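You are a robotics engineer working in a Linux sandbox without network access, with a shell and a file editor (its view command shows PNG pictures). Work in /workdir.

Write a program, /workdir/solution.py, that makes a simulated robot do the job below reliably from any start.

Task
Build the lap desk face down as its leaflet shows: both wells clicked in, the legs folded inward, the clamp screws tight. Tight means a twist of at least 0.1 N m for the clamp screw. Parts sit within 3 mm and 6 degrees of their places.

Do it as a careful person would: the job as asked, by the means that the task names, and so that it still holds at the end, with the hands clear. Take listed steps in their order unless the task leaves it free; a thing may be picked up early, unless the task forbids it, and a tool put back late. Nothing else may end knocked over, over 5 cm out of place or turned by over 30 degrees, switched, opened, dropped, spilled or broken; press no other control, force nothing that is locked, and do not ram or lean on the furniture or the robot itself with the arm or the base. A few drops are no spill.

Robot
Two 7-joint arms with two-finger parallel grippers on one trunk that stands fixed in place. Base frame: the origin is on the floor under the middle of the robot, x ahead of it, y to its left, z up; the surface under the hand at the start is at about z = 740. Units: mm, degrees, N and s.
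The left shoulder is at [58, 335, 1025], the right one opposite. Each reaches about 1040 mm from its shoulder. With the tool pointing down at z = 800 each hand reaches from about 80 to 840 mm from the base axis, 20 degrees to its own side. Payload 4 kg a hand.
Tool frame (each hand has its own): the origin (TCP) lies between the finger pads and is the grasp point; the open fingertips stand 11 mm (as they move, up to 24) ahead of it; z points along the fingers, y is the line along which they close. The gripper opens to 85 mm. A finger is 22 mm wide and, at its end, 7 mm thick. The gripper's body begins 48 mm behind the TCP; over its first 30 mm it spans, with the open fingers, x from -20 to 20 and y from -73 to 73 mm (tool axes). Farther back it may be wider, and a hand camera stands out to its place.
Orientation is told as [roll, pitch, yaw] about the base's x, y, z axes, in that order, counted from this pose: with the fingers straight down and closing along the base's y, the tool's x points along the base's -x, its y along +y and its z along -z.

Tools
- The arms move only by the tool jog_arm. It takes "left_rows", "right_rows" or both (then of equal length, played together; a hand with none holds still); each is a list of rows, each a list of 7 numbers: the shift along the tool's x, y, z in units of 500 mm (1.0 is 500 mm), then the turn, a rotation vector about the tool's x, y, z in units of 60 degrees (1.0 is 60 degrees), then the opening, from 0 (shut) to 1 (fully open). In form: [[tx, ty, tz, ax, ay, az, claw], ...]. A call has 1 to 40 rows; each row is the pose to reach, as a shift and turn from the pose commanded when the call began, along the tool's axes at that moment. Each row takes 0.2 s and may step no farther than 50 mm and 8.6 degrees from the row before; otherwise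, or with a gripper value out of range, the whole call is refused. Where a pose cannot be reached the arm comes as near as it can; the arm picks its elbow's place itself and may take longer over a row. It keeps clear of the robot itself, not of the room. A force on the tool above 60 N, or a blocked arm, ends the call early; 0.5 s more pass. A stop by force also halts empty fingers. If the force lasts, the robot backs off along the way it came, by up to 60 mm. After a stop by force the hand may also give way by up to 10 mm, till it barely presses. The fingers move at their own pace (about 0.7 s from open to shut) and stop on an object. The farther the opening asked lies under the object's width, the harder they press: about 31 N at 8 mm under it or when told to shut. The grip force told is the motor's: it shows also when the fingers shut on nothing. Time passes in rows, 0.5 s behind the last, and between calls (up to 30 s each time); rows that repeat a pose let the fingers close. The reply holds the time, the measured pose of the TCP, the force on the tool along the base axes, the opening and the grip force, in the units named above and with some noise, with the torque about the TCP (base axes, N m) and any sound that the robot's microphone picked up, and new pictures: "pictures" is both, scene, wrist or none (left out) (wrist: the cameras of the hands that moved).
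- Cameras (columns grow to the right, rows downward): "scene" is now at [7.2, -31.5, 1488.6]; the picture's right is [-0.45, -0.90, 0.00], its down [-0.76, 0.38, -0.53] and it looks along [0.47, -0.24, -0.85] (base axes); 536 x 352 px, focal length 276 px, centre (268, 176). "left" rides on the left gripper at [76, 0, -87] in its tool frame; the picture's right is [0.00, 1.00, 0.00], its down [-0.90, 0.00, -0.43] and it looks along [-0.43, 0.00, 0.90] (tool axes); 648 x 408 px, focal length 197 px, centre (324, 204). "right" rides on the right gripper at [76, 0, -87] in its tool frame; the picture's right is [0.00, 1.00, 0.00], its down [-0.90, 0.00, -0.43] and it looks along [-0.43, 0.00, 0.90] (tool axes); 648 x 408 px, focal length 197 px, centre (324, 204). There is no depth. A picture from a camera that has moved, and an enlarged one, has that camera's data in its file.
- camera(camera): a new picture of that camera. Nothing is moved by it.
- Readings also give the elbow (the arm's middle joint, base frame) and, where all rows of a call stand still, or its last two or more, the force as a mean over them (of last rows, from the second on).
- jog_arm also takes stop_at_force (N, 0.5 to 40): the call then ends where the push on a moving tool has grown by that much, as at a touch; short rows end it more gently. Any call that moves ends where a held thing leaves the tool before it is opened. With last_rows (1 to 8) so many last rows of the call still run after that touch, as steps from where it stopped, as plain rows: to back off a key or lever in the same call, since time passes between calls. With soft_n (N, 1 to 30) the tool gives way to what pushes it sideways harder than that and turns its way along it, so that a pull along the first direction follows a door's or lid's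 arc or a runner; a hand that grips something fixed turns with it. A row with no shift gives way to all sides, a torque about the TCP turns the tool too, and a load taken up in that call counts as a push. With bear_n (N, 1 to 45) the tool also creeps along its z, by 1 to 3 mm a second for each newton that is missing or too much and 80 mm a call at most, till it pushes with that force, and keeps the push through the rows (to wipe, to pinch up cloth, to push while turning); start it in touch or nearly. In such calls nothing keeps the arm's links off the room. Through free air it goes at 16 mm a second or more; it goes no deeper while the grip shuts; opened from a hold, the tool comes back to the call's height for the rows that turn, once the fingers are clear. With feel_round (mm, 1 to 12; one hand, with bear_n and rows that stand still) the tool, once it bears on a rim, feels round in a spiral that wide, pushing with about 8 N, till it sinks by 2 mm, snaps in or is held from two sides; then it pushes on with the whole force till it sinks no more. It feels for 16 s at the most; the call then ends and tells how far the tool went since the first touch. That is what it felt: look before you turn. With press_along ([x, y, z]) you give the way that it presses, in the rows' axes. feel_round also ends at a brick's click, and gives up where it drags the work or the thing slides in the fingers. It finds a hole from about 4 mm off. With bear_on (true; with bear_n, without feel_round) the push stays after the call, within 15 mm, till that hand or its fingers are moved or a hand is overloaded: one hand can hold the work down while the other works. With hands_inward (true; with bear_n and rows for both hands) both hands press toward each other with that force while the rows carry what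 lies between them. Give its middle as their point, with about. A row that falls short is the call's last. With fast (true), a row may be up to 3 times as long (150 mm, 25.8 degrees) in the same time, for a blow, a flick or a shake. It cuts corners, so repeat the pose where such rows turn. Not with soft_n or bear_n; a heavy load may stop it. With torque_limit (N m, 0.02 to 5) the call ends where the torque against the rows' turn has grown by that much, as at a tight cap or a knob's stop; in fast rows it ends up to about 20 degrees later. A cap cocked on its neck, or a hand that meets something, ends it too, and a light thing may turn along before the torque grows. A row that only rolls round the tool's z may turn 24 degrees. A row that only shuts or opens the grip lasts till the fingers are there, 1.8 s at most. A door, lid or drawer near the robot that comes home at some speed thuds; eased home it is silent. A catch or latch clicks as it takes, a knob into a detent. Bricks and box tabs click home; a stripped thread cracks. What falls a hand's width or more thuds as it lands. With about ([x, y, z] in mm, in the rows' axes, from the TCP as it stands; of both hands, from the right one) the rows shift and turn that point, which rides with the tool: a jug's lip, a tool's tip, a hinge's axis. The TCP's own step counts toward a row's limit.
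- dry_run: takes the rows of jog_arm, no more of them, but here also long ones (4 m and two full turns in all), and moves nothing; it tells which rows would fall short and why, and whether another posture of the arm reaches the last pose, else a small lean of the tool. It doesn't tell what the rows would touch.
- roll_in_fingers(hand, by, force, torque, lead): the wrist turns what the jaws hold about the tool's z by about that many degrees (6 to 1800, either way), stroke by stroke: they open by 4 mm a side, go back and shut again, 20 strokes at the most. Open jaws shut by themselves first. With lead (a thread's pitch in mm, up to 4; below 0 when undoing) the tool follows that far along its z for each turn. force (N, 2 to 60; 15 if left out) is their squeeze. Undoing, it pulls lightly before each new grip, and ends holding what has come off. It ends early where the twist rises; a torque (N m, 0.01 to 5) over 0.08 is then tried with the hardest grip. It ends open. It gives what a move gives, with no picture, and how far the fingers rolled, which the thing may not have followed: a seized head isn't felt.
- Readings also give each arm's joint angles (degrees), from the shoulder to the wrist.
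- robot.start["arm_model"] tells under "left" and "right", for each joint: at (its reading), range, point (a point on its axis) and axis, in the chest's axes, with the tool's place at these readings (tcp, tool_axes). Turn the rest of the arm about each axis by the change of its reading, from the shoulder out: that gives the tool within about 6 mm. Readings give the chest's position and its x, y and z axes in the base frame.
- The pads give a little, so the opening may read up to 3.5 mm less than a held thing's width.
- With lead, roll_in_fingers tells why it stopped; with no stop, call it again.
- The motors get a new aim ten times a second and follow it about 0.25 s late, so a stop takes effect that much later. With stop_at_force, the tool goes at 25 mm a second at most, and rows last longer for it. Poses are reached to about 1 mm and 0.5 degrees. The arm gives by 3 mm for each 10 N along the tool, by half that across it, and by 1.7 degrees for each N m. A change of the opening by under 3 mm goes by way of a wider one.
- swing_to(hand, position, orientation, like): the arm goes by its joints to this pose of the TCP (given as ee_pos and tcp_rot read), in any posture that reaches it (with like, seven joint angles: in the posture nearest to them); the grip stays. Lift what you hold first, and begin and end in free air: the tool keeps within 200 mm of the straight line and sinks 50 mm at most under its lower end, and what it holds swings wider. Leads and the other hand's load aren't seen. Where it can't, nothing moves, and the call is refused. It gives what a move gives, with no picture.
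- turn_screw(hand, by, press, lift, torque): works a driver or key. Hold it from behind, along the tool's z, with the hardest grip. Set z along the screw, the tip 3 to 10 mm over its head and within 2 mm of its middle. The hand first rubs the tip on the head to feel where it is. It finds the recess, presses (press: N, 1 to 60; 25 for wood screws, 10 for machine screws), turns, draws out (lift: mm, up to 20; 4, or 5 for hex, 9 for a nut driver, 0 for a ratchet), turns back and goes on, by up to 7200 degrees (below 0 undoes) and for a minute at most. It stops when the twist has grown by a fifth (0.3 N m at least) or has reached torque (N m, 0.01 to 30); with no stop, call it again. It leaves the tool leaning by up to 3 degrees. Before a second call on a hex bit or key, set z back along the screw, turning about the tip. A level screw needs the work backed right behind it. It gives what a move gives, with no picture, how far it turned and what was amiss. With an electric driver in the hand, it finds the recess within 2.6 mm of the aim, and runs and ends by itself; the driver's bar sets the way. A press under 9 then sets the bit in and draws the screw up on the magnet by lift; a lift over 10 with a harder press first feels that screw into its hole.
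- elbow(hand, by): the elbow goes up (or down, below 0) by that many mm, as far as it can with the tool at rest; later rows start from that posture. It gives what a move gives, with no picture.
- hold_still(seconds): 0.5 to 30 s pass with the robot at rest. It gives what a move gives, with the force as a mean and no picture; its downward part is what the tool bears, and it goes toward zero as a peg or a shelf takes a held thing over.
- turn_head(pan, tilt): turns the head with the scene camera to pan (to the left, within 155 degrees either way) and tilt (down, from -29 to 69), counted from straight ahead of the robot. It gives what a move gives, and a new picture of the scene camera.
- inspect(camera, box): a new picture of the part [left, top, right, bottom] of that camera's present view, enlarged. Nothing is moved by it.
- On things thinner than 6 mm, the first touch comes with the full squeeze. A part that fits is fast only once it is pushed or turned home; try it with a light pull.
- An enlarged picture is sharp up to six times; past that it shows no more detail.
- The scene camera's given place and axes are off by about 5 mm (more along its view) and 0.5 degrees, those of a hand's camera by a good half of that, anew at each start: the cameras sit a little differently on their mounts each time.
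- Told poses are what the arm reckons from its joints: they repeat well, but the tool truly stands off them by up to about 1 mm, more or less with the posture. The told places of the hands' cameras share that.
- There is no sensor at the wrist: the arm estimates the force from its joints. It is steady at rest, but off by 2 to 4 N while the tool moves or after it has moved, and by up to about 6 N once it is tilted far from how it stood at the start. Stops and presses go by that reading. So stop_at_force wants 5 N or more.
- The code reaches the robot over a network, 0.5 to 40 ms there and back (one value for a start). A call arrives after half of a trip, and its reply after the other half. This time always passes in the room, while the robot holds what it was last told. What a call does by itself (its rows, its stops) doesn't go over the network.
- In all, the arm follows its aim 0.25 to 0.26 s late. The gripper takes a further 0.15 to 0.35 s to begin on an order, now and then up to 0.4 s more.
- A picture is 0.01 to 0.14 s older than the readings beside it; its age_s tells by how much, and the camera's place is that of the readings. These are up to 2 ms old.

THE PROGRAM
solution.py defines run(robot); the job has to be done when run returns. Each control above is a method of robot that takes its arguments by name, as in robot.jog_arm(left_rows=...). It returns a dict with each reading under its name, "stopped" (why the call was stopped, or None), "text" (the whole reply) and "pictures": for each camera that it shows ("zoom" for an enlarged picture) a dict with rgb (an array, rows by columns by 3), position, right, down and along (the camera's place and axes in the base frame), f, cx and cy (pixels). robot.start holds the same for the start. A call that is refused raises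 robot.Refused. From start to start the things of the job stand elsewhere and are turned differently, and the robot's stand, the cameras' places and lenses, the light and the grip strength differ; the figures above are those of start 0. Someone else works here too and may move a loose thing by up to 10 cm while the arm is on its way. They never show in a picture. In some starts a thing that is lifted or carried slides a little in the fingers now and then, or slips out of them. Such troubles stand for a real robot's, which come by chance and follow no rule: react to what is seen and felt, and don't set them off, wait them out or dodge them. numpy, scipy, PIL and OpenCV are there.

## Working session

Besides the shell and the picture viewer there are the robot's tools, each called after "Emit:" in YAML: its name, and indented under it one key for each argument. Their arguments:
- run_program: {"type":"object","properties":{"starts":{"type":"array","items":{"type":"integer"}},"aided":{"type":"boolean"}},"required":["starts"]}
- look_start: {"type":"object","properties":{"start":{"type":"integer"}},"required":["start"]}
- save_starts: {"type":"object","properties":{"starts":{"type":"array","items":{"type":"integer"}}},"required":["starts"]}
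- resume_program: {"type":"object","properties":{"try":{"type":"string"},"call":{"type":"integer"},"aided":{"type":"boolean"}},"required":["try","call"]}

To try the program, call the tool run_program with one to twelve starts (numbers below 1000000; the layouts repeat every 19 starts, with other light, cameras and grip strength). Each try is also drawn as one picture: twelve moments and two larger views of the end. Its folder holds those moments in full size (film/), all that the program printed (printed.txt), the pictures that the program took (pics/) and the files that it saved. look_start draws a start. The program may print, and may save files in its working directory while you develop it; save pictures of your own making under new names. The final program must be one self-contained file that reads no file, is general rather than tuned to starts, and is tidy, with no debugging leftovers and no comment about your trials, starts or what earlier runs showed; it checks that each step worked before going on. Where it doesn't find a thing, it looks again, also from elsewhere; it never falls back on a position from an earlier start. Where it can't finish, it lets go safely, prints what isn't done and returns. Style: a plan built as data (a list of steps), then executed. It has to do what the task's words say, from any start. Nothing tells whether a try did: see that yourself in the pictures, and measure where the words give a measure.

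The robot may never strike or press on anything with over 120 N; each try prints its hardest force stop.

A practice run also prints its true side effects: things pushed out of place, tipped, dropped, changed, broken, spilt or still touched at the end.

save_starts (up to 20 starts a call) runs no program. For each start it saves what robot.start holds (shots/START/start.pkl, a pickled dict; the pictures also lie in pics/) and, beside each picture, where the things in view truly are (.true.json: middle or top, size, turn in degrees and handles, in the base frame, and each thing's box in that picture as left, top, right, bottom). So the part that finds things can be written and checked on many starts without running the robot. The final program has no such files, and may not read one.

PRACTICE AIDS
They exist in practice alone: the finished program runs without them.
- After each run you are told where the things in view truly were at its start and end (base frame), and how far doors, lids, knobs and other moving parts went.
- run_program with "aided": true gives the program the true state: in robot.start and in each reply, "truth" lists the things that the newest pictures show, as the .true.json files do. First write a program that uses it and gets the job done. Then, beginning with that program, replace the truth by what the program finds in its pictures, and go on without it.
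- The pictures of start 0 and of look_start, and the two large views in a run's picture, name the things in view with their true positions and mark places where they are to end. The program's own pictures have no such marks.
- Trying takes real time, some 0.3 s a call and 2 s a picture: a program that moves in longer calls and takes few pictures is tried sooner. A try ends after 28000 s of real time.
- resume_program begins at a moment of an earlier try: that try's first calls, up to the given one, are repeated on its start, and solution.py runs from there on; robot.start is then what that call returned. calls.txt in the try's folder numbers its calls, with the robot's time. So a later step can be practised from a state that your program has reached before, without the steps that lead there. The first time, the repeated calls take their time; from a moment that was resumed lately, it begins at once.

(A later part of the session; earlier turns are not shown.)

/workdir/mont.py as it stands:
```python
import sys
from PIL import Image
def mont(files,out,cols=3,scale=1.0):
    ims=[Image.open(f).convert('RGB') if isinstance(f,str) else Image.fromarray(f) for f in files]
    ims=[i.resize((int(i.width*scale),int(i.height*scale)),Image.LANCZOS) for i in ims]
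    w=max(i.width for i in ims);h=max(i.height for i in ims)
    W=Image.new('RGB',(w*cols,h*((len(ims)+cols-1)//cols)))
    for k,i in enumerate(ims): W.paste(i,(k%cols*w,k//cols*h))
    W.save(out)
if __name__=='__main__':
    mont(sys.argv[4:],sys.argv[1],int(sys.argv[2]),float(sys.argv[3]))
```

```bash
cd /workdir && ls -la . src dev && cat src/a_geom.py src/b_parts.py src/c_vision.py t.py
```

```text
.:
total 60
drwxr-xr-x  9 agent agent 4096 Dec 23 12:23 .
drwxr-xr-x 22 root  root  4096 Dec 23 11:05 ..
drwxr-xr-x  2 agent agent 4096 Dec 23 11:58 dev
-rw-r--r--  1 agent agent  554 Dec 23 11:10 mont.py
drwxr-xr-x  2 agent agent 4096 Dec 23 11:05 pics
drwxr-xr-x 42 agent agent 4096 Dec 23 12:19 runs
drwxr-xr-x 21 agent agent 4096 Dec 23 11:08 shots
-rw-r--r--  1 agent agent 7195 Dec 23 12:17 solution.py
drwxr-xr-x  2 agent agent 4096 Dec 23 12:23 src
drwxr-xr-x  3 agent agent 4096 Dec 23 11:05 start0
-rw-r--r--  1 agent agent 1593 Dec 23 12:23 t.py
drwxr-xr-x  2 agent agent 4096 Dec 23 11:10 v

dev:
total 36
drwxr-xr-x 2 agent agent 4096 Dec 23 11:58 .
drwxr-xr-x 9 agent agent 4096 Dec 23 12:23 ..
-rw-r--r-- 1 agent agent 1431 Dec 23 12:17 e.py
-rw-r--r-- 1 agent agent 4229 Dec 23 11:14 fit.py
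-rw-r--r-- 1 agent agent 4457 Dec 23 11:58 m0.py
-rw-r--r-- 1 agent agent 1307 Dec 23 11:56 m1.py
-rw-r--r-- 1 agent agent  913 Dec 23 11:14 par.pkl

src:
total 28
drwxr-xr-x 2 agent agent  4096 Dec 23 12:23 .
drwxr-xr-x 9 agent agent  4096 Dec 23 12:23 ..
-rw-r--r-- 1 agent agent  2497 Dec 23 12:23 a_geom.py
-rw-r--r-- 1 agent agent  2827 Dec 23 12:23 b_parts.py
-rw-r--r-- 1 agent agent 11039 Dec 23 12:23 c_vision.py
"""Builds the lap desk face down: wells, legs, clamps, screws.

The head camera finds the parts. The hand cameras, calibrated on the board, measure each
part before it is gripped, again in the fingers, and once more in its place.
Units are mm, degrees and N. A pose is a 4 x 4 matrix.
"""
import itertools
from dataclasses import dataclass, field

import cv2
import numpy as np
from scipy import ndimage
from scipy.spatial.transform import Rotation

TABLE = 740.0
WORK_AREA = np.array([[190.0, -570.0], [880.0, 340.0]])


class Trouble(Exception):
    """A step did not go as planned."""


# ------------------------------------------------------------------------------- geometry

def pose(x=0.0, y=0.0, z=0.0, yaw=0.0, pitch=0.0, roll=0.0):
    T = np.eye(4)
    T[:3, :3] = Rotation.from_euler("xyz", [roll, pitch, yaw], degrees=True).as_matrix()
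    T[:3, 3] = x, y, z
    return T


def shifted(T, x=0.0, y=0.0, z=0.0):
    T = T.copy()
    T[:3, 3] += x, y, z
    return T


def apply(T, points):
    return np.asarray(points, float) @ T[:3, :3].T + T[:3, 3]


def wrap(angle, period=360.0):
    return (angle + period / 2) % period - period / 2


def turn_between(A, B):
    """The rotation vector from pose A to pose B, in A's axes."""
    return Rotation.from_matrix(A[:3, :3].T @ B[:3, :3]).as_rotvec(degrees=True)


def apart(A, B):
    """The distance and the angle between two poses."""
    return norm(A[:3, 3] - B[:3, 3]), norm(turn_between(A, B))


def prism(a, b, r, *levels, x=0.0, y=0.0):
    """A rectangle of half sides a, b and corner radius r round (x, y), at each level."""
    arc = np.linspace(0, np.pi / 2, 1 if r == 0 else int(3 + 2 * r ** 0.5))
    return np.array([(x + sx * (a - r) + r * np.cos(t), y + sy * (b - r) + r * np.sin(t), z)
                     for k, (sx, sy) in enumerate([(1, 1), (-1, 1), (-1, -1), (1, -1)])
                     for t in arc + k * np.pi / 2 for z in levels])


def lathe(*rings, x=0.0, y=0.0):
    """An upright round body, given as (radius, level) pairs."""
    return np.vstack([prism(r, r, r, z, x=x, y=y) for r, z in rings])


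def rod(start, end, r, z):
    """A level round bar."""
    dx, dy = np.subtract(end, start)
    along = pose(*start, z, yaw=np.degrees(np.arctan2(dy, dx)), pitch=90)
    return apply(along, lathe((r, 0), (r, np.hypot(dx, dy))))


def disc(radius):
    return cv2.getStructuringElement(cv2.MORPH_ELLIPSE, (2 * int(radius) + 1,) * 2)


norm, inv = np.linalg.norm, np.linalg.inv
DOWN = pose(pitch=180)


# ---------------------------------------------------------------------------------- parts

@dataclass(eq=False)
class Kind:
    """A sort of part. Its frame has the origin under its middle, as it stands in the desk."""
    name: str
    solids: list                                # convex bodies that make up its outline
    tone: str                                   # how it stands out from the table
    period: float                               # it looks the same after this turn (0: any)
    count: int = 1
    marks: list = field(default_factory=list)   # outlines seen within it

    def __post_init__(self):
        self.points = np.vstack(self.solids)
        self.height = self.points[:, 2].max()
        self.radius = norm(self.points[:, :2], axis=1).max()
        self.outlines = [self.solids] + self.marks

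    def middle(self, T):
        return apply(T, (0, 0, self.height / 2))


def bearing(end, side):
    """The pair of blocks, with peg and cheeks, that takes a leg's hinge bar."""
    y = 52 * side
    return [prism(7.13, 10.43, 0, 12, 21.9, x=127.3 * end, y=y),
            lathe((3, 21.9), (3, 29.5), x=127.4 * end, y=y),
            prism(7.7, 13.47, 0, 12, 21.9, x=153.4 * end, y=y),
            *(prism(7.7, 1.43, 0, 12, 25.15, x=153.4 * end, y=y + d) for d in (-12.04, 12.04))]


def leg_bars():
    bend = np.radians([0, 30, 60, 90])
    path = [(sx * 52 + 8 * np.cos(t), sy * 74 + 8 * np.sin(t))
            for k, (sx, sy) in enumerate([(1, 1), (-1, 1), (-1, -1), (1, -1)])
            for t in bend + k * np.pi / 2]
    return [rod(a, b, 5, 5) for a, b in zip(path, path[1:] + path[:1])]


CORNERS = list(itertools.product((1, -1), repeat=2))
RUBBER_FEET = [rod((60, 38 * side), (60, 66 * side), 5.4, 5) for side in (1, -1)]
BOARD_HOLES = [lathe((24.35, 12), x=77.4), prism(12.3, 42.2, 6.3, 12, x=-78)]

BOARD = Kind("board", [prism(166.2, 106.3, 18, 12)], "green", 360,
             marks=[BOARD_HOLES] + [bearing(*corner) for corner in CORNERS])
PEN_WELL = Kind("pen well", [lathe((21.8, 0), (23.1, 1.5), (23.1, 9)),
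                             lathe((28, 8.8), (28, 10.8)),
                             lathe((23, 10), (23, 25), (21.5, 26.5))], "dark", 0)
CRAYON_WELL = Kind("crayon well", [prism(12, 42, 6, 1, 9.5), prism(16, 46, 10, 9.2, 10.4),
                                   np.vstack([prism(11.6, 41.5, 5.6, 10),
                                              prism(10.6, 40.5, 4.7, 23.7)])], "pink", 180)
LEG = Kind("leg", leg_bars(), "busy", 360, 2, [RUBBER_FEET])
CLAMP = Kind("clamp", [prism(20, 10, 0, 0, 8.6)], "dark", 180, 4,
             [[lathe((3.45, 8.6), x=x) for x in (-12.6, 12.6)]])
SCREW = Kind("screw", [lathe((2.5, 0), (3, 0.6), (3, 16)),
                       lathe((5.5, 16), (5.5, 19.8), (4.9, 20.6))], "busy", 0, 4,
             [[lathe((3.45, 20.6))]])


# --------------------------------------------------------------------------------- vision

def camera_pose(picture):
    T = pose(*picture["position"])
    axes = np.transpose([picture["right"], picture["down"], picture["along"]])
    T[:3, :3] = Rotation.from_matrix(axes).as_matrix()
    return T


def project(picture, camera, points):
    q = apply(inv(camera), points)
    centre = np.array([picture["cx"], picture["cy"]]) - 0.5
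    return centre + picture["f"] * q[..., :2] / np.maximum(q[..., 2:], 1)


class View:
    """Pictures redrawn as seen straight down from their camera's place, `scale` px to a mm."""

    def __init__(self, pictures, camera, low, high, level, scale):
        self.camera, self.eye = camera, camera[:3, 3]
        self.low, self.level, self.scale = np.asarray(low, float), level, scale
        columns, rows = ((high - self.low) * scale).astype(int)
        plane = self.point(np.dstack(np.meshgrid(np.arange(columns), np.arange(rows))), level)
        self.rgb = np.zeros((rows, columns, 3), np.float32)
        weight = np.zeros((rows, columns), np.float32)
        for picture in pictures:
            uv = project(picture, camera, plane).astype(np.float32)
            size = np.array(picture["rgb"].shape[1::-1], np.float32)
            inset = np.minimum(uv, size - 1 - uv).min(axis=2).clip(1e-3, 30)
            self.rgb += inset[..., None] * cv2.remap(
                np.float32(picture["rgb"]), uv, None, cv2.INTER_CUBIC,
                borderMode=cv2.BORDER_REPLICATE).clip(0, 255)
            weight += inset
        self.rgb /= weight[..., None]
        self.seen = np.uint8(weight > 2)
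        self.tones = {}

    def px(self, points):
        spread = (self.eye[2] - self.level) / np.maximum(self.eye[2] - points[..., 2:], 5)
        return (self.eye[:2] + (points[..., :2] - self.eye[:2]) * spread - self.low) * self.scale

    def point(self, uv, z):
        ray = np.asarray(uv) / self.scale + self.low - self.eye[:2]
        xy = self.eye[:2] + ray * (self.eye[2] - z) / (self.eye[2] - self.level)
        return np.concatenate([xy, np.full_like(xy[..., :1], z)], axis=-1)

    def cover(self, solids, T, margin=0.0):
        """The pixels that solids at pose T take up."""
        mask = np.zeros_like(self.seen)
        for solid in solids:
            fill(mask, self.px(apply(T, solid)))
        return cv2.dilate(mask, disc(margin * self.scale)) > 0

    def tone(self, name):
        """From 0 to 1, how far each pixel is dark, pink, green, white or busy with edges."""
        if not self.tones:
            seen = self.seen > 0
            rgb = cv2.GaussianBlur(self.rgb, (0, 0), 0.8 * max(1, self.scale)) + 8
            red, green, blue = np.moveaxis(np.log(rgb), 2, 0)
            warm, cool = (c - green - np.median((c - green)[seen]) for c in (red, blue))
            shade = np.percentile(red[seen], 60) - red
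            slope = norm(np.gradient(red + green + blue), axis=0) * self.scale / 3
            grain = np.median(slope[seen])
            self.tones = dict(dark=(shade - 0.25) / 0.2 * (warm < 0.2), pink=(warm - 0.3) / 0.2,
                              green=np.minimum((-warm - 0.12) / 0.08, (0.26 - cool) / 0.1)
                              * (shade < 0.35),
                              white=np.minimum((cool - 0.18) / 0.1, (-warm - 0.05) / 0.05),
                              wood=(0.2 - np.hypot(warm, cool)) / 0.1,
                              busy=(slope - 1.5 * grain - 0.005) / 0.03)
        return np.float32(self.tones[name].clip(0, 1) * self.seen)


def fill(mask, uv):
    hull = cv2.convexHull(np.float32(uv.clip(-2e4, 2e4)))
    cv2.fillConvexPoly(mask, np.int32(hull * 16), 1, shift=4)


def silhouette(view, solids, T):
    """Points of the solids that lie on their joint outline, and its normals in the view."""
    hulls = []
    for solid in solids:
        uv = view.px(apply(T, solid))
        order = cv2.convexHull(np.float32(uv), returnPoints=False)[:, 0]
        side = np.roll(uv[order], -1, axis=0) - uv[order]
        length = norm(side, axis=1)
        order, side, length = (a[length > 1e-2] for a in (order, side, length))
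        hulls.append((solid[order], uv[order], side[:, ::-1] * [1, -1] / length[:, None], length))
    points, normals = [], []
    for corners, uv, normal, length in hulls:
        run = np.r_[0, np.cumsum(length)]
        at = np.interp(np.arange(1, run[-1], 3), run, np.arange(len(run)))
        k = at.astype(int)
        spots = corners[k] + (np.roll(corners, -1, axis=0) - corners)[k] * (at - k)[:, None]
        outside = view.px(apply(T, spots)) + normal[k]
        free = np.ones(len(k), bool)
        for _, other, out, _ in hulls:
            if other is not uv:
                free &= (outside @ out.T - (other * out).sum(axis=1)).max(axis=1) > 0
        points.append(spots[free])
        normals.append(normal[k][free])
    return np.vstack(points), np.vstack(normals)


def sample(image, uv):
    return cv2.remap(image, np.float32(uv), None, cv2.INTER_LINEAR)


def find_edges(view, outlines, T, reach, open_to_view):
    """For each visible outline point: the point, its normal, the nearby edge and its clarity."""
    points, normals = map(np.vstack, zip(*(silhouette(view, s, T) for s in outlines)))
    uv = view.px(apply(T, points))
    beside = uv[:, None] + normals[:, None] * np.array([[-2], [2]])
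    shown = sample(open_to_view, beside).min(axis=1) > 0
    points, normals, uv = points[shown], normals[shown], uv[shown]
    if not len(points):
        return points, normals, uv, np.zeros(0)
    reach = max(2.0, reach * view.scale)
    steps = np.arange(-reach - 3, reach + 3.1, 0.5)
    line = uv[:, None] + normals[:, None] * steps[:, None]
    along = (normals[:, ::-1] * [1, -1])[:, None]
    profile = sum(sample(view.rgb, line + k * along) for k in (-1.5, -0.5, 0.5, 1.5)) / 4
    slope = 2 * norm(ndimage.gaussian_filter1d(profile, 1.6, axis=1, order=1), axis=2)
    peak = (slope >= np.roll(slope, 1, 1)) & (slope >= np.roll(slope, -1, 1))
    peak &= (abs(steps) <= reach) & (sample(open_to_view, line) > 0)
    merit = peak * np.sqrt(slope) * np.exp(-(steps / reach) ** 2)
    row, k = np.arange(len(uv)), merit.argmax(axis=1)
    a, b, c = (slope[row, k + d] for d in (-1, 0, 1))
    offset = steps[k] + 0.25 * (a - c) / np.minimum(a - 2 * b + c, -1e-6) * peak[row, k]
    clarity = ((b - 2) / (2 + 0.06 * profile[row, k].mean(axis=1))).clip(0, 1) * peak[row, k]
    return points, normals, uv + normals * offset[:, None], clarity


def fit(views, outlines, place, spread, reaches, hidden=()):
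    """Lays the outlines at place(x, view) onto the views' edges.

    `spread` is how far each number of x is expected to be from 0, `hidden` lists
    (solids, pose) that stand in the way. Gives x and the share of the outline that was found.
    """
    spread = np.asarray(spread, float)
    free = np.flatnonzero(spread)
    x = np.zeros(len(spread))
    masks = [view.seen.copy() for view in views]
    for view, mask in zip(views, masks):
        for solids, T in hidden:
            mask[view.cover(solids, T, 1.2)] = 0
    for reach in reaches:
        edges = [find_edges(v, outlines, place(x, v), reach, m) for v, m in zip(views, masks)]
        clarity = np.concatenate([e[3] for e in edges])
        if clarity.sum() < 6:
            return x, 0.0
        slack = np.concatenate([np.full(len(e[3]), max(0.7, reach * v.scale / 3))
                                for v, e in zip(views, edges)])

        def misses(x):
            return np.concatenate([((v.px(apply(place(x, v), points)) - uv) * normals).sum(axis=1)
                                   for v, (points, normals, uv, _) in zip(views, edges)])

        miss = misses(x)
        J = np.transpose([(misses(x + 0.01 * np.eye(len(x))[i]) - miss) / 0.01 for i in free])
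        step = np.zeros(len(free))
        for _ in range(6):
            weight = clarity / (1 + ((miss + J @ step) / slack) ** 2) / (3 * slack) ** 2
            step = -np.linalg.solve((J.T * weight) @ J + np.diag(spread[free] ** -2),
                                    (J.T * weight) @ miss + x[free] / spread[free] ** 2)
        x[free] += step
    return x, float(np.mean(clarity * (abs(misses(x)) < 1.6 * slack)))


def refine(views, kind, T, spread, reaches, frame=None, hidden=()):
    """Corrects a part's pose. `spread` holds x, y, z, yaw, pitch, roll in the given frame."""
    frame = pose(*kind.middle(T)) if frame is None else frame
    local = inv(frame) @ T
    x, score = fit(views, kind.outlines, lambda x, _: frame @ pose(*x) @ local,
                   spread, reaches, hidden)
    return frame @ pose(*x) @ local, score


def scan(view, kind, T, span, turn, count=1):
    """The best matches of a part's tone within `span` and `turn` of pose T: (match, pose)."""
    middle = kind.middle(T)
    shrink = min(1.0, (1.5 if kind.radius < 30 else 0.6) / view.scale)
    scale = view.scale * shrink
    tone = cv2.resize(view.tone(kind.tone), None, fx=shrink, fy=shrink,
                      interpolation=cv2.INTER_AREA)
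    centre = view.px(middle)
    half = int(norm(view.px(apply(T, kind.points)) - centre, axis=1).max() * shrink + 16 * scale)
    spot = np.round((centre + 0.5) * shrink - 0.5).astype(int)
    far = int(span * scale)
    side = 2 * (far + half) + 1
    tone = cv2.warpAffine(tone, np.c_[np.eye(2), far + half - spot], (side, side))
    steps = int(np.ceil(turn * max(kind.radius, kind.height / 2) / 280))
    poses, matches = [], []
    for yaw in np.linspace(-turn, turn, 2 * steps + 1):
        poses.append(pose(*middle, yaw=yaw) @ shifted(T, *-middle))
        body = np.zeros((2 * half + 1,) * 2, np.uint8)
        for solid in kind.solids:
            fill(body, (view.px(apply(poses[-1], solid)) - centre) * shrink + half)
        gap = 3 if kind.tone == "busy" else 0
        ring = cv2.dilate(body, disc((gap + 5) * scale)) - cv2.dilate(body, disc(gap * scale))
        kernel = np.float32(body / body.sum() - ring / ring.sum())
        matches.append(cv2.matchTemplate(tone, kernel, cv2.TM_CCORR))
    best, which = np.max(matches, axis=0), np.argmax(matches, axis=0)
    found = []
    for _ in range(count):
        _, match, _, at = cv2.minMaxLoc(best)
        there = view.point((spot + at - far + 0.5) / shrink - 0.5, middle[2])
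        found.append((match, shifted(poses[which[at[::-1]]], *(there - middle))))
        cv2.circle(best, at, int(max(12, 0.8 * kind.radius) * scale), -1, -1)
    return found


def locate(view, kind, T, span, turn):
    """A resting part's pose near T, and how surely it is there, from 0 to 1."""
    match, T = scan(view, kind, T, span, turn)[0]
    T, score = refine([view], kind, T, (4, 4, 0, 8 * (turn > 0), 0, 0), (3, 2, 1, 0.5))
    if kind.period == 360:
        sign, tone = (RUBBER_FEET, "dark") if kind is LEG else (BOARD_HOLES[:1], "green")
        T, other = sorted((T, T @ pose(yaw=180)), reverse=kind is LEG,
                          key=lambda T: view.tone(tone)[view.cover(sign, T)].sum())
    return T, (match, score)


import glob,pickle,time,sys
for f in 'a_geom b_parts c_vision'.split(): exec(open(f'src/{f}.py').read())
from mont import mont
NAMES={'desk board':BOARD,'pen well':PEN_WELL,'crayon well':CRAYON_WELL,'folding leg':LEG,'leg clamp':CLAMP,'clamp screw':SCREW}
ims=[]
for f in sorted(glob.glob('runs/02[34]_*/views.pkl')):
    vs=pickle.load(open(f,'rb'));t0=time.time()
    pics=[vs[k] for k in vs if k[0]=='t'];v=View(pics,camera_pose(pics[0]),*WORK_AREA,TABLE+5,1.2)
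    truth={(t['name'],*t['centre']):t for k in vs for t in vs[k]['truth']}.values()
    print(f[5:16],end=' ')
    for name,kind in NAMES.items():
        good=[];bad=[]
        for m,T in scan(v,kind,pose(*WORK_AREA.mean(0),TABLE),460,min(90,kind.period),kind.count+(0 if kind is BOARD else 2 if kind is LEG else 8)):
            if m<.15: continue
            T,s=locate(v,kind,T,8,min(kind.period,600/kind.radius))
            d=min([np.hypot(*(T[:2,3]-t['centre'][:2]))+(abs(wrap(np.degrees(np.arctan2(T[1,0],T[0,0]))-t['yaw'],kind.period)) if kind.period else 0) for t in truth if t['name']==name]+[99])
            (good if d<25 else bad).append(s)
        p=lambda s:s[0]*s[1];F=lambda s:'%2d/%2d'%(s[0]*100,s[1]*100)
        print(kind.name[:3],len(good),F(min(good,key=p,default=(0,0))),F(max(bad,key=p,default=(0,0))),end=' | ')
    print(round(time.time()-t0))
    if len(ims)<6 and f[14:16] in('34','23','26'):
        for ks in (('dark','green','busy'),('wood','pink','white')): ims.append(np.uint8(np.dstack([v.tone(k) for k in ks])*255).transpose(1,0,2)[::-1,::-1].copy())
mont(ims[::2]+ims[1::2],'v/a.png',3,.5)
```

```bash
cd /workdir && cat dev/m0.py dev/m1.py solution.py; ls runs; ls runs/023_start21 runs/008_start0
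```

```text
import numpy as np, cv2, pickle, time
from scipy.spatial.transform import Rotation as Rot
DOWN=np.diag([-1.,1.,-1.])
def rot(yaw,roll=0,pitch=0): return Rot.from_euler('xyz',[roll,pitch,yaw],degrees=True).as_matrix()@DOWN
def wrap(a,p=360): return (a+p/2)%p-p/2
class Arm:
    def __init__(s,robot,name,W):
        s.robot,s.name,s.W=robot,name,W
        m=robot.start['arm_model'][name]
        s.at=np.array(m['at']);s.range=np.array(m['range']);s.point=np.array(m['point']);s.axis=np.array(m['axis'])
        s.axis/=np.linalg.norm(s.axis,axis=1)[:,None]
        s.tcp=np.array(m['tcp']);s.R0=np.array(m['tool_axes']).T
        s.chest=np.array(robot.start['chest position'])
        s.claw=0 if s.g('finger_force')>5 else min(1,s.gap/85)
    def fk(s,q):
        R=np.eye(3);t=s.chest.copy();P=[];A=[]
        Rs=Rot.from_rotvec(s.axis*np.radians(q-s.at)[:,None]).as_matrix()
        for i in range(7):
            P.append(R@s.point[i]+t);A.append(R@s.axis[i])
            t=t+R@(s.point[i]-Rs[i]@s.point[i]);R=R@Rs[i]
        return R@s.tcp+t,R@s.R0,np.array(P),np.array(A)
    def ik(s,p,R,q,q3):
        q=np.array(q,float);q[2]=q3;free=[0,1,3,4,5,6]
        for _ in range(60):
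            t,Q,P,A=s.fk(q)
            e=np.r_[(p-t)/300,Rot.from_matrix(R@Q.T).as_rotvec()]
            if np.abs(e).max()<1e-4: break
            J=np.r_[np.cross(A,t-P).T/300,A.T][:,free]
            d=np.linalg.solve(J.T@J+1e-4*np.eye(6),J.T@e)
            q[free]+=np.degrees(d*min(1,.3/np.abs(d).max()))
        return wrap(q),np.abs(e).max()
    def g(s,k): return s.W['r'][s.name+'_'+k]
    pos=property(lambda s:np.array(s.g('ee_pos')))
    R=property(lambda s:Rot.from_euler('xyz',s.g('tcp_rot'),degrees=True).as_matrix()@DOWN)
    yaw=property(lambda s:s.g('tcp_rot')[2])
    q=property(lambda s:np.array(s.g('joint angles')))
    gap=property(lambda s:s.g('finger_gap'))
    def took(s,r,tag=''):
        s.W['r']=r
        known=('t:','left_','right_','chest','head pan','right joints allow','left joints allow')
        extra=[l for l in r['text'].split('\n') if not l.startswith(known)]
        print(f"{r['t']:.1f} {s.name[0]} {tag} p{s.g('ee_pos')} r{s.g('tcp_rot')} F{s.g('wrist_force')} T{s.g('torque')} g{s.gap}/{s.g('finger_force')}",(f"q{s.g('joint angles')} e{s.g('elbow')}" if s.W.get('q') else ''),*[e[:200] for e in extra if not e.startswith('stops so')])
        return r
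    def jog(s,rows,tag='jog',**k):
        return s.took(s.robot.jog_arm(**{s.name+'_rows':[[float(x) for x in r] for r in rows]},**k),tag)
    def swing(s,p,yaw,q3):
        q,e=s.ik(np.array(p,float),rot(yaw),s.q,q3)
        return s.took(s.robot.swing_to(hand=s.name,position=[float(x) for x in p],orientation=[0,0,float(yaw)],like=[float(x) for x in q]),'swing')
    def move(s,p,yaw=None,gap=None,step=35,**k):
        p=np.array(p,float)
        if gap is not None: s.claw=gap/85
        if yaw is None: yaw=s.yaw
        sh=s.point[1]+s.chest
        az=lambda v:np.degrees(np.arctan2(v[1]-sh[1],v[0]-sh[0]))
        sg=np.sign(s.fk(s.q)[3][6][2])
        turn=wrap(yaw-s.yaw)
        q7=s.q[6]+sg*(turn-(az(p)-az(s.pos)))
        turn+=sg*(wrap(q7)-q7)
        p0,R0,y0=s.pos,s.R,s.yaw
        n=int(max(np.ceil(np.linalg.norm(p-p0)/step),np.ceil(abs(turn)/7.5),1))
        poses=[(p0+(p-p0)*i/n,rot(y0+turn*i/n)) for i in list(range(1,n+1))+[n,n]]
        while poses:
            part,poses=poses[:40],poses[40:]
            r=s.jog([np.r_[R0.T@(a-p0)/500,Rot.from_matrix(R0.T@B).as_rotvec(degrees=True)/60,s.claw] for a,B in part],'move',**k)
            if r['stopped']: break
            p0,R0=part[-1]
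        return r
    def grip(s,gap):
        s.claw=gap/85
        return s.jog([[0]*6+[s.claw]]*2,'grip')
    def snap(s,name,P=None,w=108):
        if P is None:
            c=s.robot.camera(camera=s.name);pic=c['pictures'][s.name]
        else:
            d=s.R.T@(np.array(P)-s.pos)-[76.5,0,-87]
            z=d@[-.43,0,.903];u=324+197.4*d[1]/z;v=204+197.4*(d@[-.903,0,-.43])/z
            h=w*408/648
            l=int(np.clip(u-w/2,0,648-w));t=int(np.clip(v-h/2,0,408-h))
            c=s.robot.inspect(camera=s.name,box=[l,t,l+w,t+int(h)]);pic=c['pictures']['zoom']
        pickle.dump(dict(pic,tcp=s.pos,R=s.R,gap=s.gap,truth=c.get('truth')),open(name+'.pkl','wb'))
        cv2.imwrite(name+'.png',pic['rgb'][...,::-1])
        return c
def setup(robot,q=False):
    W={'r':robot.start,'q':q}
    return Arm(robot,'left',W),Arm(robot,'right',W)
def frame(x,z):
    z=np.array(z,float);z/=np.linalg.norm(z);x=np.array(x,float);x-=z*(x@z);x/=np.linalg.norm(x)
    return np.c_[x,np.cross(z,x),z]
def ik2(s,p,R):
    sh=s.fk(np.zeros(7))[2][1];w=p-309.5*R[:,2]-sh;d=np.linalg.norm(w)
    if d>734: return None
    q1=np.arctan2(w[1],w[0]);q4=np.arccos((d*d-420.8**2-314.4**2)/2/420.8/314.4)
    q2=np.arccos(w[2]/d)-np.arctan2(314.4*np.sin(q4),420.8+314.4*np.cos(q4))
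    a,b,c=Rot.from_matrix(Rot.from_euler('ZY',[q1,q2+q4]).as_matrix().T@R@np.diag([-1,-1,1])).as_euler('ZYZ')
    A=s.fk(np.zeros(7))[3];q=np.degrees([q1,q2,0,q4,a,b,c])*np.sign(A.sum(1))
    return q
def swing2(s,p,R):
    p=np.array(p,float);q=ik2(s,p,R);print('  like',q.round())
    return s.took(s.robot.swing_to(hand=s.name,position=p.tolist(),orientation=Rot.from_matrix(R@DOWN).as_euler('xyz',degrees=True).tolist(),like=q.tolist()),'swing')
def line(s,p,R=None,gap=None,step=35,**k):
    p=np.array(p,float)
    if gap is not None: s.claw=gap/85
    p0,R0=s.pos,s.R
    v=Rot.from_matrix(R0.T@R).as_rotvec(degrees=True) if R is not None else np.zeros(3)
    n=int(max(np.ceil(np.linalg.norm(p-p0)/step),np.ceil(np.linalg.norm(v)/7.5),1))
    return s.jog([np.r_[R0.T@(p-p0)/500*i/n,v/60*i/n,s.claw] for i in list(range(1,n+1))+[n,n]],'line',**k)
Arm.swing2=swing2;Arm.line=line
import numpy as np, cv2, pickle, time
from scipy.spatial.transform import Rotation as Rot
DOWN=np.diag([-1.,1.,-1.])
def rot(yaw,roll=0,pitch=0): return Rot.from_euler('xyz',[roll,pitch,yaw],degrees=True).as_matrix()@DOWN
def wrap(a,p=360): return (a+p/2)%p-p/2
class Arm:
    def __init__(s,robot,name,W):
        s.robot,s.name,s.W=robot,name,W
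        m=robot.start['arm_model'][name]
        s.at=np.array(m['at']);s.range=np.array(m['range']);s.point=np.array(m['point']);s.axis=np.array(m['axis'])
        s.axis/=np.linalg.norm(s.axis,axis=1)[:,None]
        s.tcp=np.array(m['tcp']);s.R0=np.array(m['tool_axes']).T
        s.chest=np.array(robot.start['chest position'])
        s.claw=0 if s.g('finger_force')>5 else min(1,s.gap/85)
    def fk(s,q):
        R=np.eye(3);t=s.chest.copy();P=[];A=[]
        Rs=Rot.from_rotvec(s.axis*np.radians(q-s.at)[:,None]).as_matrix()
        for i in range(7):
            P.append(R@s.point[i]+t);A.append(R@s.axis[i])
            t=t+R@(s.point[i]-Rs[i]@s.point[i]);R=R@Rs[i]
        return R@s.tcp+t,R@s.R0,np.array(P),np.array(A)
    def ik(s,p,R,q,q3):
        q=np.array(q,float);q[2]=q3;free=[0,1,3,4,5,6]
        for _ in range(60):
            t,Q,P,A=s.fk(q)
            e=np.r_[(p-t)/300,Rot.from_matrix(R@Q.T).as_rotvec()]
            if np.abs(e).max()<1e-4: break
            J=np.r_[np.cross(A,t-P).T/300,A.T][:,free]
            d=np.linalg.solve(J.T@J+1e-4*np.eye(6),J.T@e)
            q[free]+=np.degrees(d*min(1,.3/np.abs(d).max()))
        return wrap(q),np.abs(e).max()
    def g(s,k): return s.W['r'][s.name+'_'+k]
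    pos=property(lambda s:np.array(s.g('ee_pos')))
    R=property(lambda s:Rot.from_euler('xyz',s.g('tcp_rot'),degrees=True).as_matrix()@DOWN)
    yaw=property(lambda s:s.g('tcp_rot')[2])
    q=property(lambda s:np.array(s.g('joint angles')))
    gap=property(lambda s:s.g('finger_gap'))
    def took(s,r,tag=''):
        s.W['r']=r
        known=('t:','left_','right_','chest','head pan','right joints allow','left joints allow')
        extra=[l for l in r['text'].split('\n') if not l.startswith(known)]
        print(f"{r['t']:.1f} {s.name[0]} {tag} p{s.g('ee_pos')} r{s.g('tcp_rot')} F{s.g('wrist_force')} T{s.g('torque')} g{s.gap}/{s.g('finger_force')}",(f"q{s.g('joint angles')} e{s.g('elbow')}" if s.W.get('q') else ''),*[e[:200] for e in extra if not e.startswith('stops so')])
        return r
    def jog(s,rows,tag='jog',**k):
        return s.took(s.robot.jog_arm(**{s.name+'_rows':[[float(x) for x in r] for r in rows]},**k),tag)
    def swing(s,p,yaw,q3):
        q,e=s.ik(np.array(p,float),rot(yaw),s.q,q3)
        return s.took(s.robot.swing_to(hand=s.name,position=[float(x) for x in p],orientation=[0,0,float(yaw)],like=[float(x) for x in q]),'swing')
    def move(s,p,yaw=None,gap=None,step=35,**k):
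        p=np.array(p,float)
        if gap is not None: s.claw=gap/85
        if yaw is None: yaw=s.yaw
        sh=s.point[1]+s.chest
        az=lambda v:np.degrees(np.arctan2(v[1]-sh[1],v[0]-sh[0]))
        sg=np.sign(s.fk(s.q)[3][6][2])
        turn=wrap(yaw-s.yaw)
        q7=s.q[6]+sg*(turn-(az(p)-az(s.pos)))
        turn+=sg*(wrap(q7)-q7)
        p0,R0,y0=s.pos,s.R,s.yaw
        n=int(max(np.ceil(np.linalg.norm(p-p0)/step),np.ceil(abs(turn)/7.5),1))
        poses=[(p0+(p-p0)*i/n,rot(y0+turn*i/n)) for i in list(range(1,n+1))+[n,n]]
        while poses:
            part,poses=poses[:40],poses[40:]
            r=s.jog([np.r_[R0.T@(a-p0)/500,Rot.from_matrix(R0.T@B).as_rotvec(degrees=True)/60,s.claw] for a,B in part],'move',**k)
            if r['stopped']: break
            p0,R0=part[-1]
        return r
    def grip(s,gap):
        s.claw=gap/85
        return s.jog([[0]*6+[s.claw]]*2,'grip')
    def snap(s,name,P=None,w=108):
        if P is None:
            c=s.robot.camera(camera=s.name);pic=c['pictures'][s.name]
        else:
            d=s.R.T@(np.array(P)-s.pos)-[76.5,0,-87]
            z=d@[-.43,0,.903];u=324+197.4*d[1]/z;v=204+197.4*(d@[-.903,0,-.43])/z
            h=w*408/648
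            l=int(np.clip(u-w/2,0,648-w));t=int(np.clip(v-h/2,0,408-h))
            c=s.robot.inspect(camera=s.name,box=[l,t,l+w,t+int(h)]);pic=c['pictures']['zoom']
        pickle.dump(dict(pic,tcp=s.pos,R=s.R,gap=s.gap,truth=c.get('truth')),open(name+'.pkl','wb'))
        cv2.imwrite(name+'.png',pic['rgb'][...,::-1])
        return c
def setup(robot,q=False):
    W={'r':robot.start,'q':q}
    return Arm(robot,'left',W),Arm(robot,'right',W)
def frame(x,z):
    z=np.array(z,float);z/=np.linalg.norm(z);x=np.array(x,float);x-=z*(x@z);x/=np.linalg.norm(x)
    return np.c_[x,np.cross(z,x),z]
def ik2(s,p,R):
    sh=s.fk(np.zeros(7))[2][1];w=p-309.5*R[:,2]-sh;d=np.linalg.norm(w)
    if d>734: return None
    q1=np.arctan2(w[1],w[0]);q4=np.arccos((d*d-420.8**2-314.4**2)/2/420.8/314.4)
    q2=np.arccos(w[2]/d)-np.arctan2(314.4*np.sin(q4),420.8+314.4*np.cos(q4))
    a,b,c=Rot.from_matrix(Rot.from_euler('ZY',[q1,q2+q4]).as_matrix().T@R@np.diag([-1,-1,1])).as_euler('ZYZ')
    A=s.fk(np.zeros(7))[3];q=np.degrees([q1,q2,0,q4,a,b,c])*np.sign(A.sum(1))
    return q
def swing2(s,p,R):
    p=np.array(p,float);q=ik2(s,p,R);print('  like',q.round())
    return s.took(s.robot.swing_to(hand=s.name,position=p.tolist(),orientation=Rot.from_matrix(R@DOWN).as_euler('xyz',degrees=True).tolist(),like=q.tolist()),'swing')
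def line(s,p,R=None,gap=None,step=35,**k):
    p=np.array(p,float)
    if gap is not None: s.claw=gap/85
    p0,R0=s.pos,s.R
    v=Rot.from_matrix(R0.T@R).as_rotvec(degrees=True) if R is not None else np.zeros(3)
    n=int(max(np.ceil(np.linalg.norm(p-p0)/step),np.ceil(np.linalg.norm(v)/7.5),1))
    return s.jog([np.r_[R0.T@(p-p0)/500*i/n,v/60*i/n,s.claw] for i in list(range(1,n+1))+[n,n]],'line',**k)
Arm.swing2=swing2;Arm.line=line
import warnings;warnings.simplefilter('ignore')
Arm.took=lambda s,r,tag='':s.W.update(r=r) or r
def run(robot):
    L,R=setup(robot,False);out={}
    if R.pos[1]<-340: R.line([R.pos[0],-330,R.pos[2]])
    R.swing2([430,-370,1090],rot(-90));L.swing2([430,370,1090],rot(-90))
    r=robot.turn_head(pan=0,tilt=58);pic=r['pictures']['scene'];out['wide']=dict(pic,truth=r['truth'])
    P=np.array([[x,y,740] for x in(190,860) for y in(-560,290)])-pic['position']
    uv=np.c_[P@pic['right'],P@pic['down']]/(P@pic['along'])[:,None]*pic['f']+[pic['cx'],pic['cy']]
    lo,hi=uv.min(0),uv.max(0);w=max((hi[0]-lo[0])/2.7,(hi[1]-lo[1])/1.85*536/352);sz=np.array([w,w*352/536]);print(lo,hi,w)
    for i,u in enumerate(np.linspace(lo[0],hi[0]-sz[0],3)):
        for j,v in enumerate(np.linspace(lo[1],hi[1]-sz[1],2)):
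            c=robot.inspect(camera='scene',box=[int(u),int(v),int(u+sz[0]),int(v+sz[1])]);out[f't{j}{i}']=dict(c['pictures']['zoom'],truth=c['truth'])
    b=[t for t in r['truth'] if 'board' in t['name']][0]['centre']
    for A in (L,R):
        A.swing2([b[0],b[1],890],rot(-60 if A is R else -110))
        for k in range(3):
            if k: A.jog([[0,0,0,0,0,a/60,1] for a in(24,48,72,96,120,120,120)])
            c=robot.camera(camera=A.name);out[A.name+str(k)]=dict(c['pictures'][A.name],truth=c['truth'],tcp=A.pos,R=A.R,gap=A.gap)
        if A is L: A.line([430,370,1090])
    pickle.dump(out,open('views.pkl','wb'))
002_start0
003_start0
004_start0
005_start0
006_start0
007_start0
008_start0
009_start0
010_start0
011_start0
012_start0
013_start1
013_start2
013_start3
013_start4
013_start5
013_start6
014_start0
015_start0
016_start0
017_start0
018_start0
019_start0
020_start0
021_start0
022_start0
023_start25
023_start34
024_start19
024_start20
024_start21
024_start22
024_start23
024_start26
024_start27
024_start28
024_start30
024_start33
024_start35
024_start36
runs/008_start0:
a.pkl
a.png
b0.pkl
b0.png
b1.pkl
b1.png
b2.pkl
b2.png
b3.pkl
b3.png
c00.pkl
c00.png
c01.pkl
c01.png
c02.pkl
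c02.png
c03.pkl
c03.png
c04.pkl
c04.png
c05.pkl
c05.png
c10.pkl
c10.png
c11.pkl
c11.png
c12.pkl
c12.png
c13.pkl
c13.png
c14.pkl
c14.png
c15.pkl
c15.png
calls.txt
film
film.png
pics
printed.txt
solution.pyls: cannot access 'runs/023_start21': No such file or directory
```

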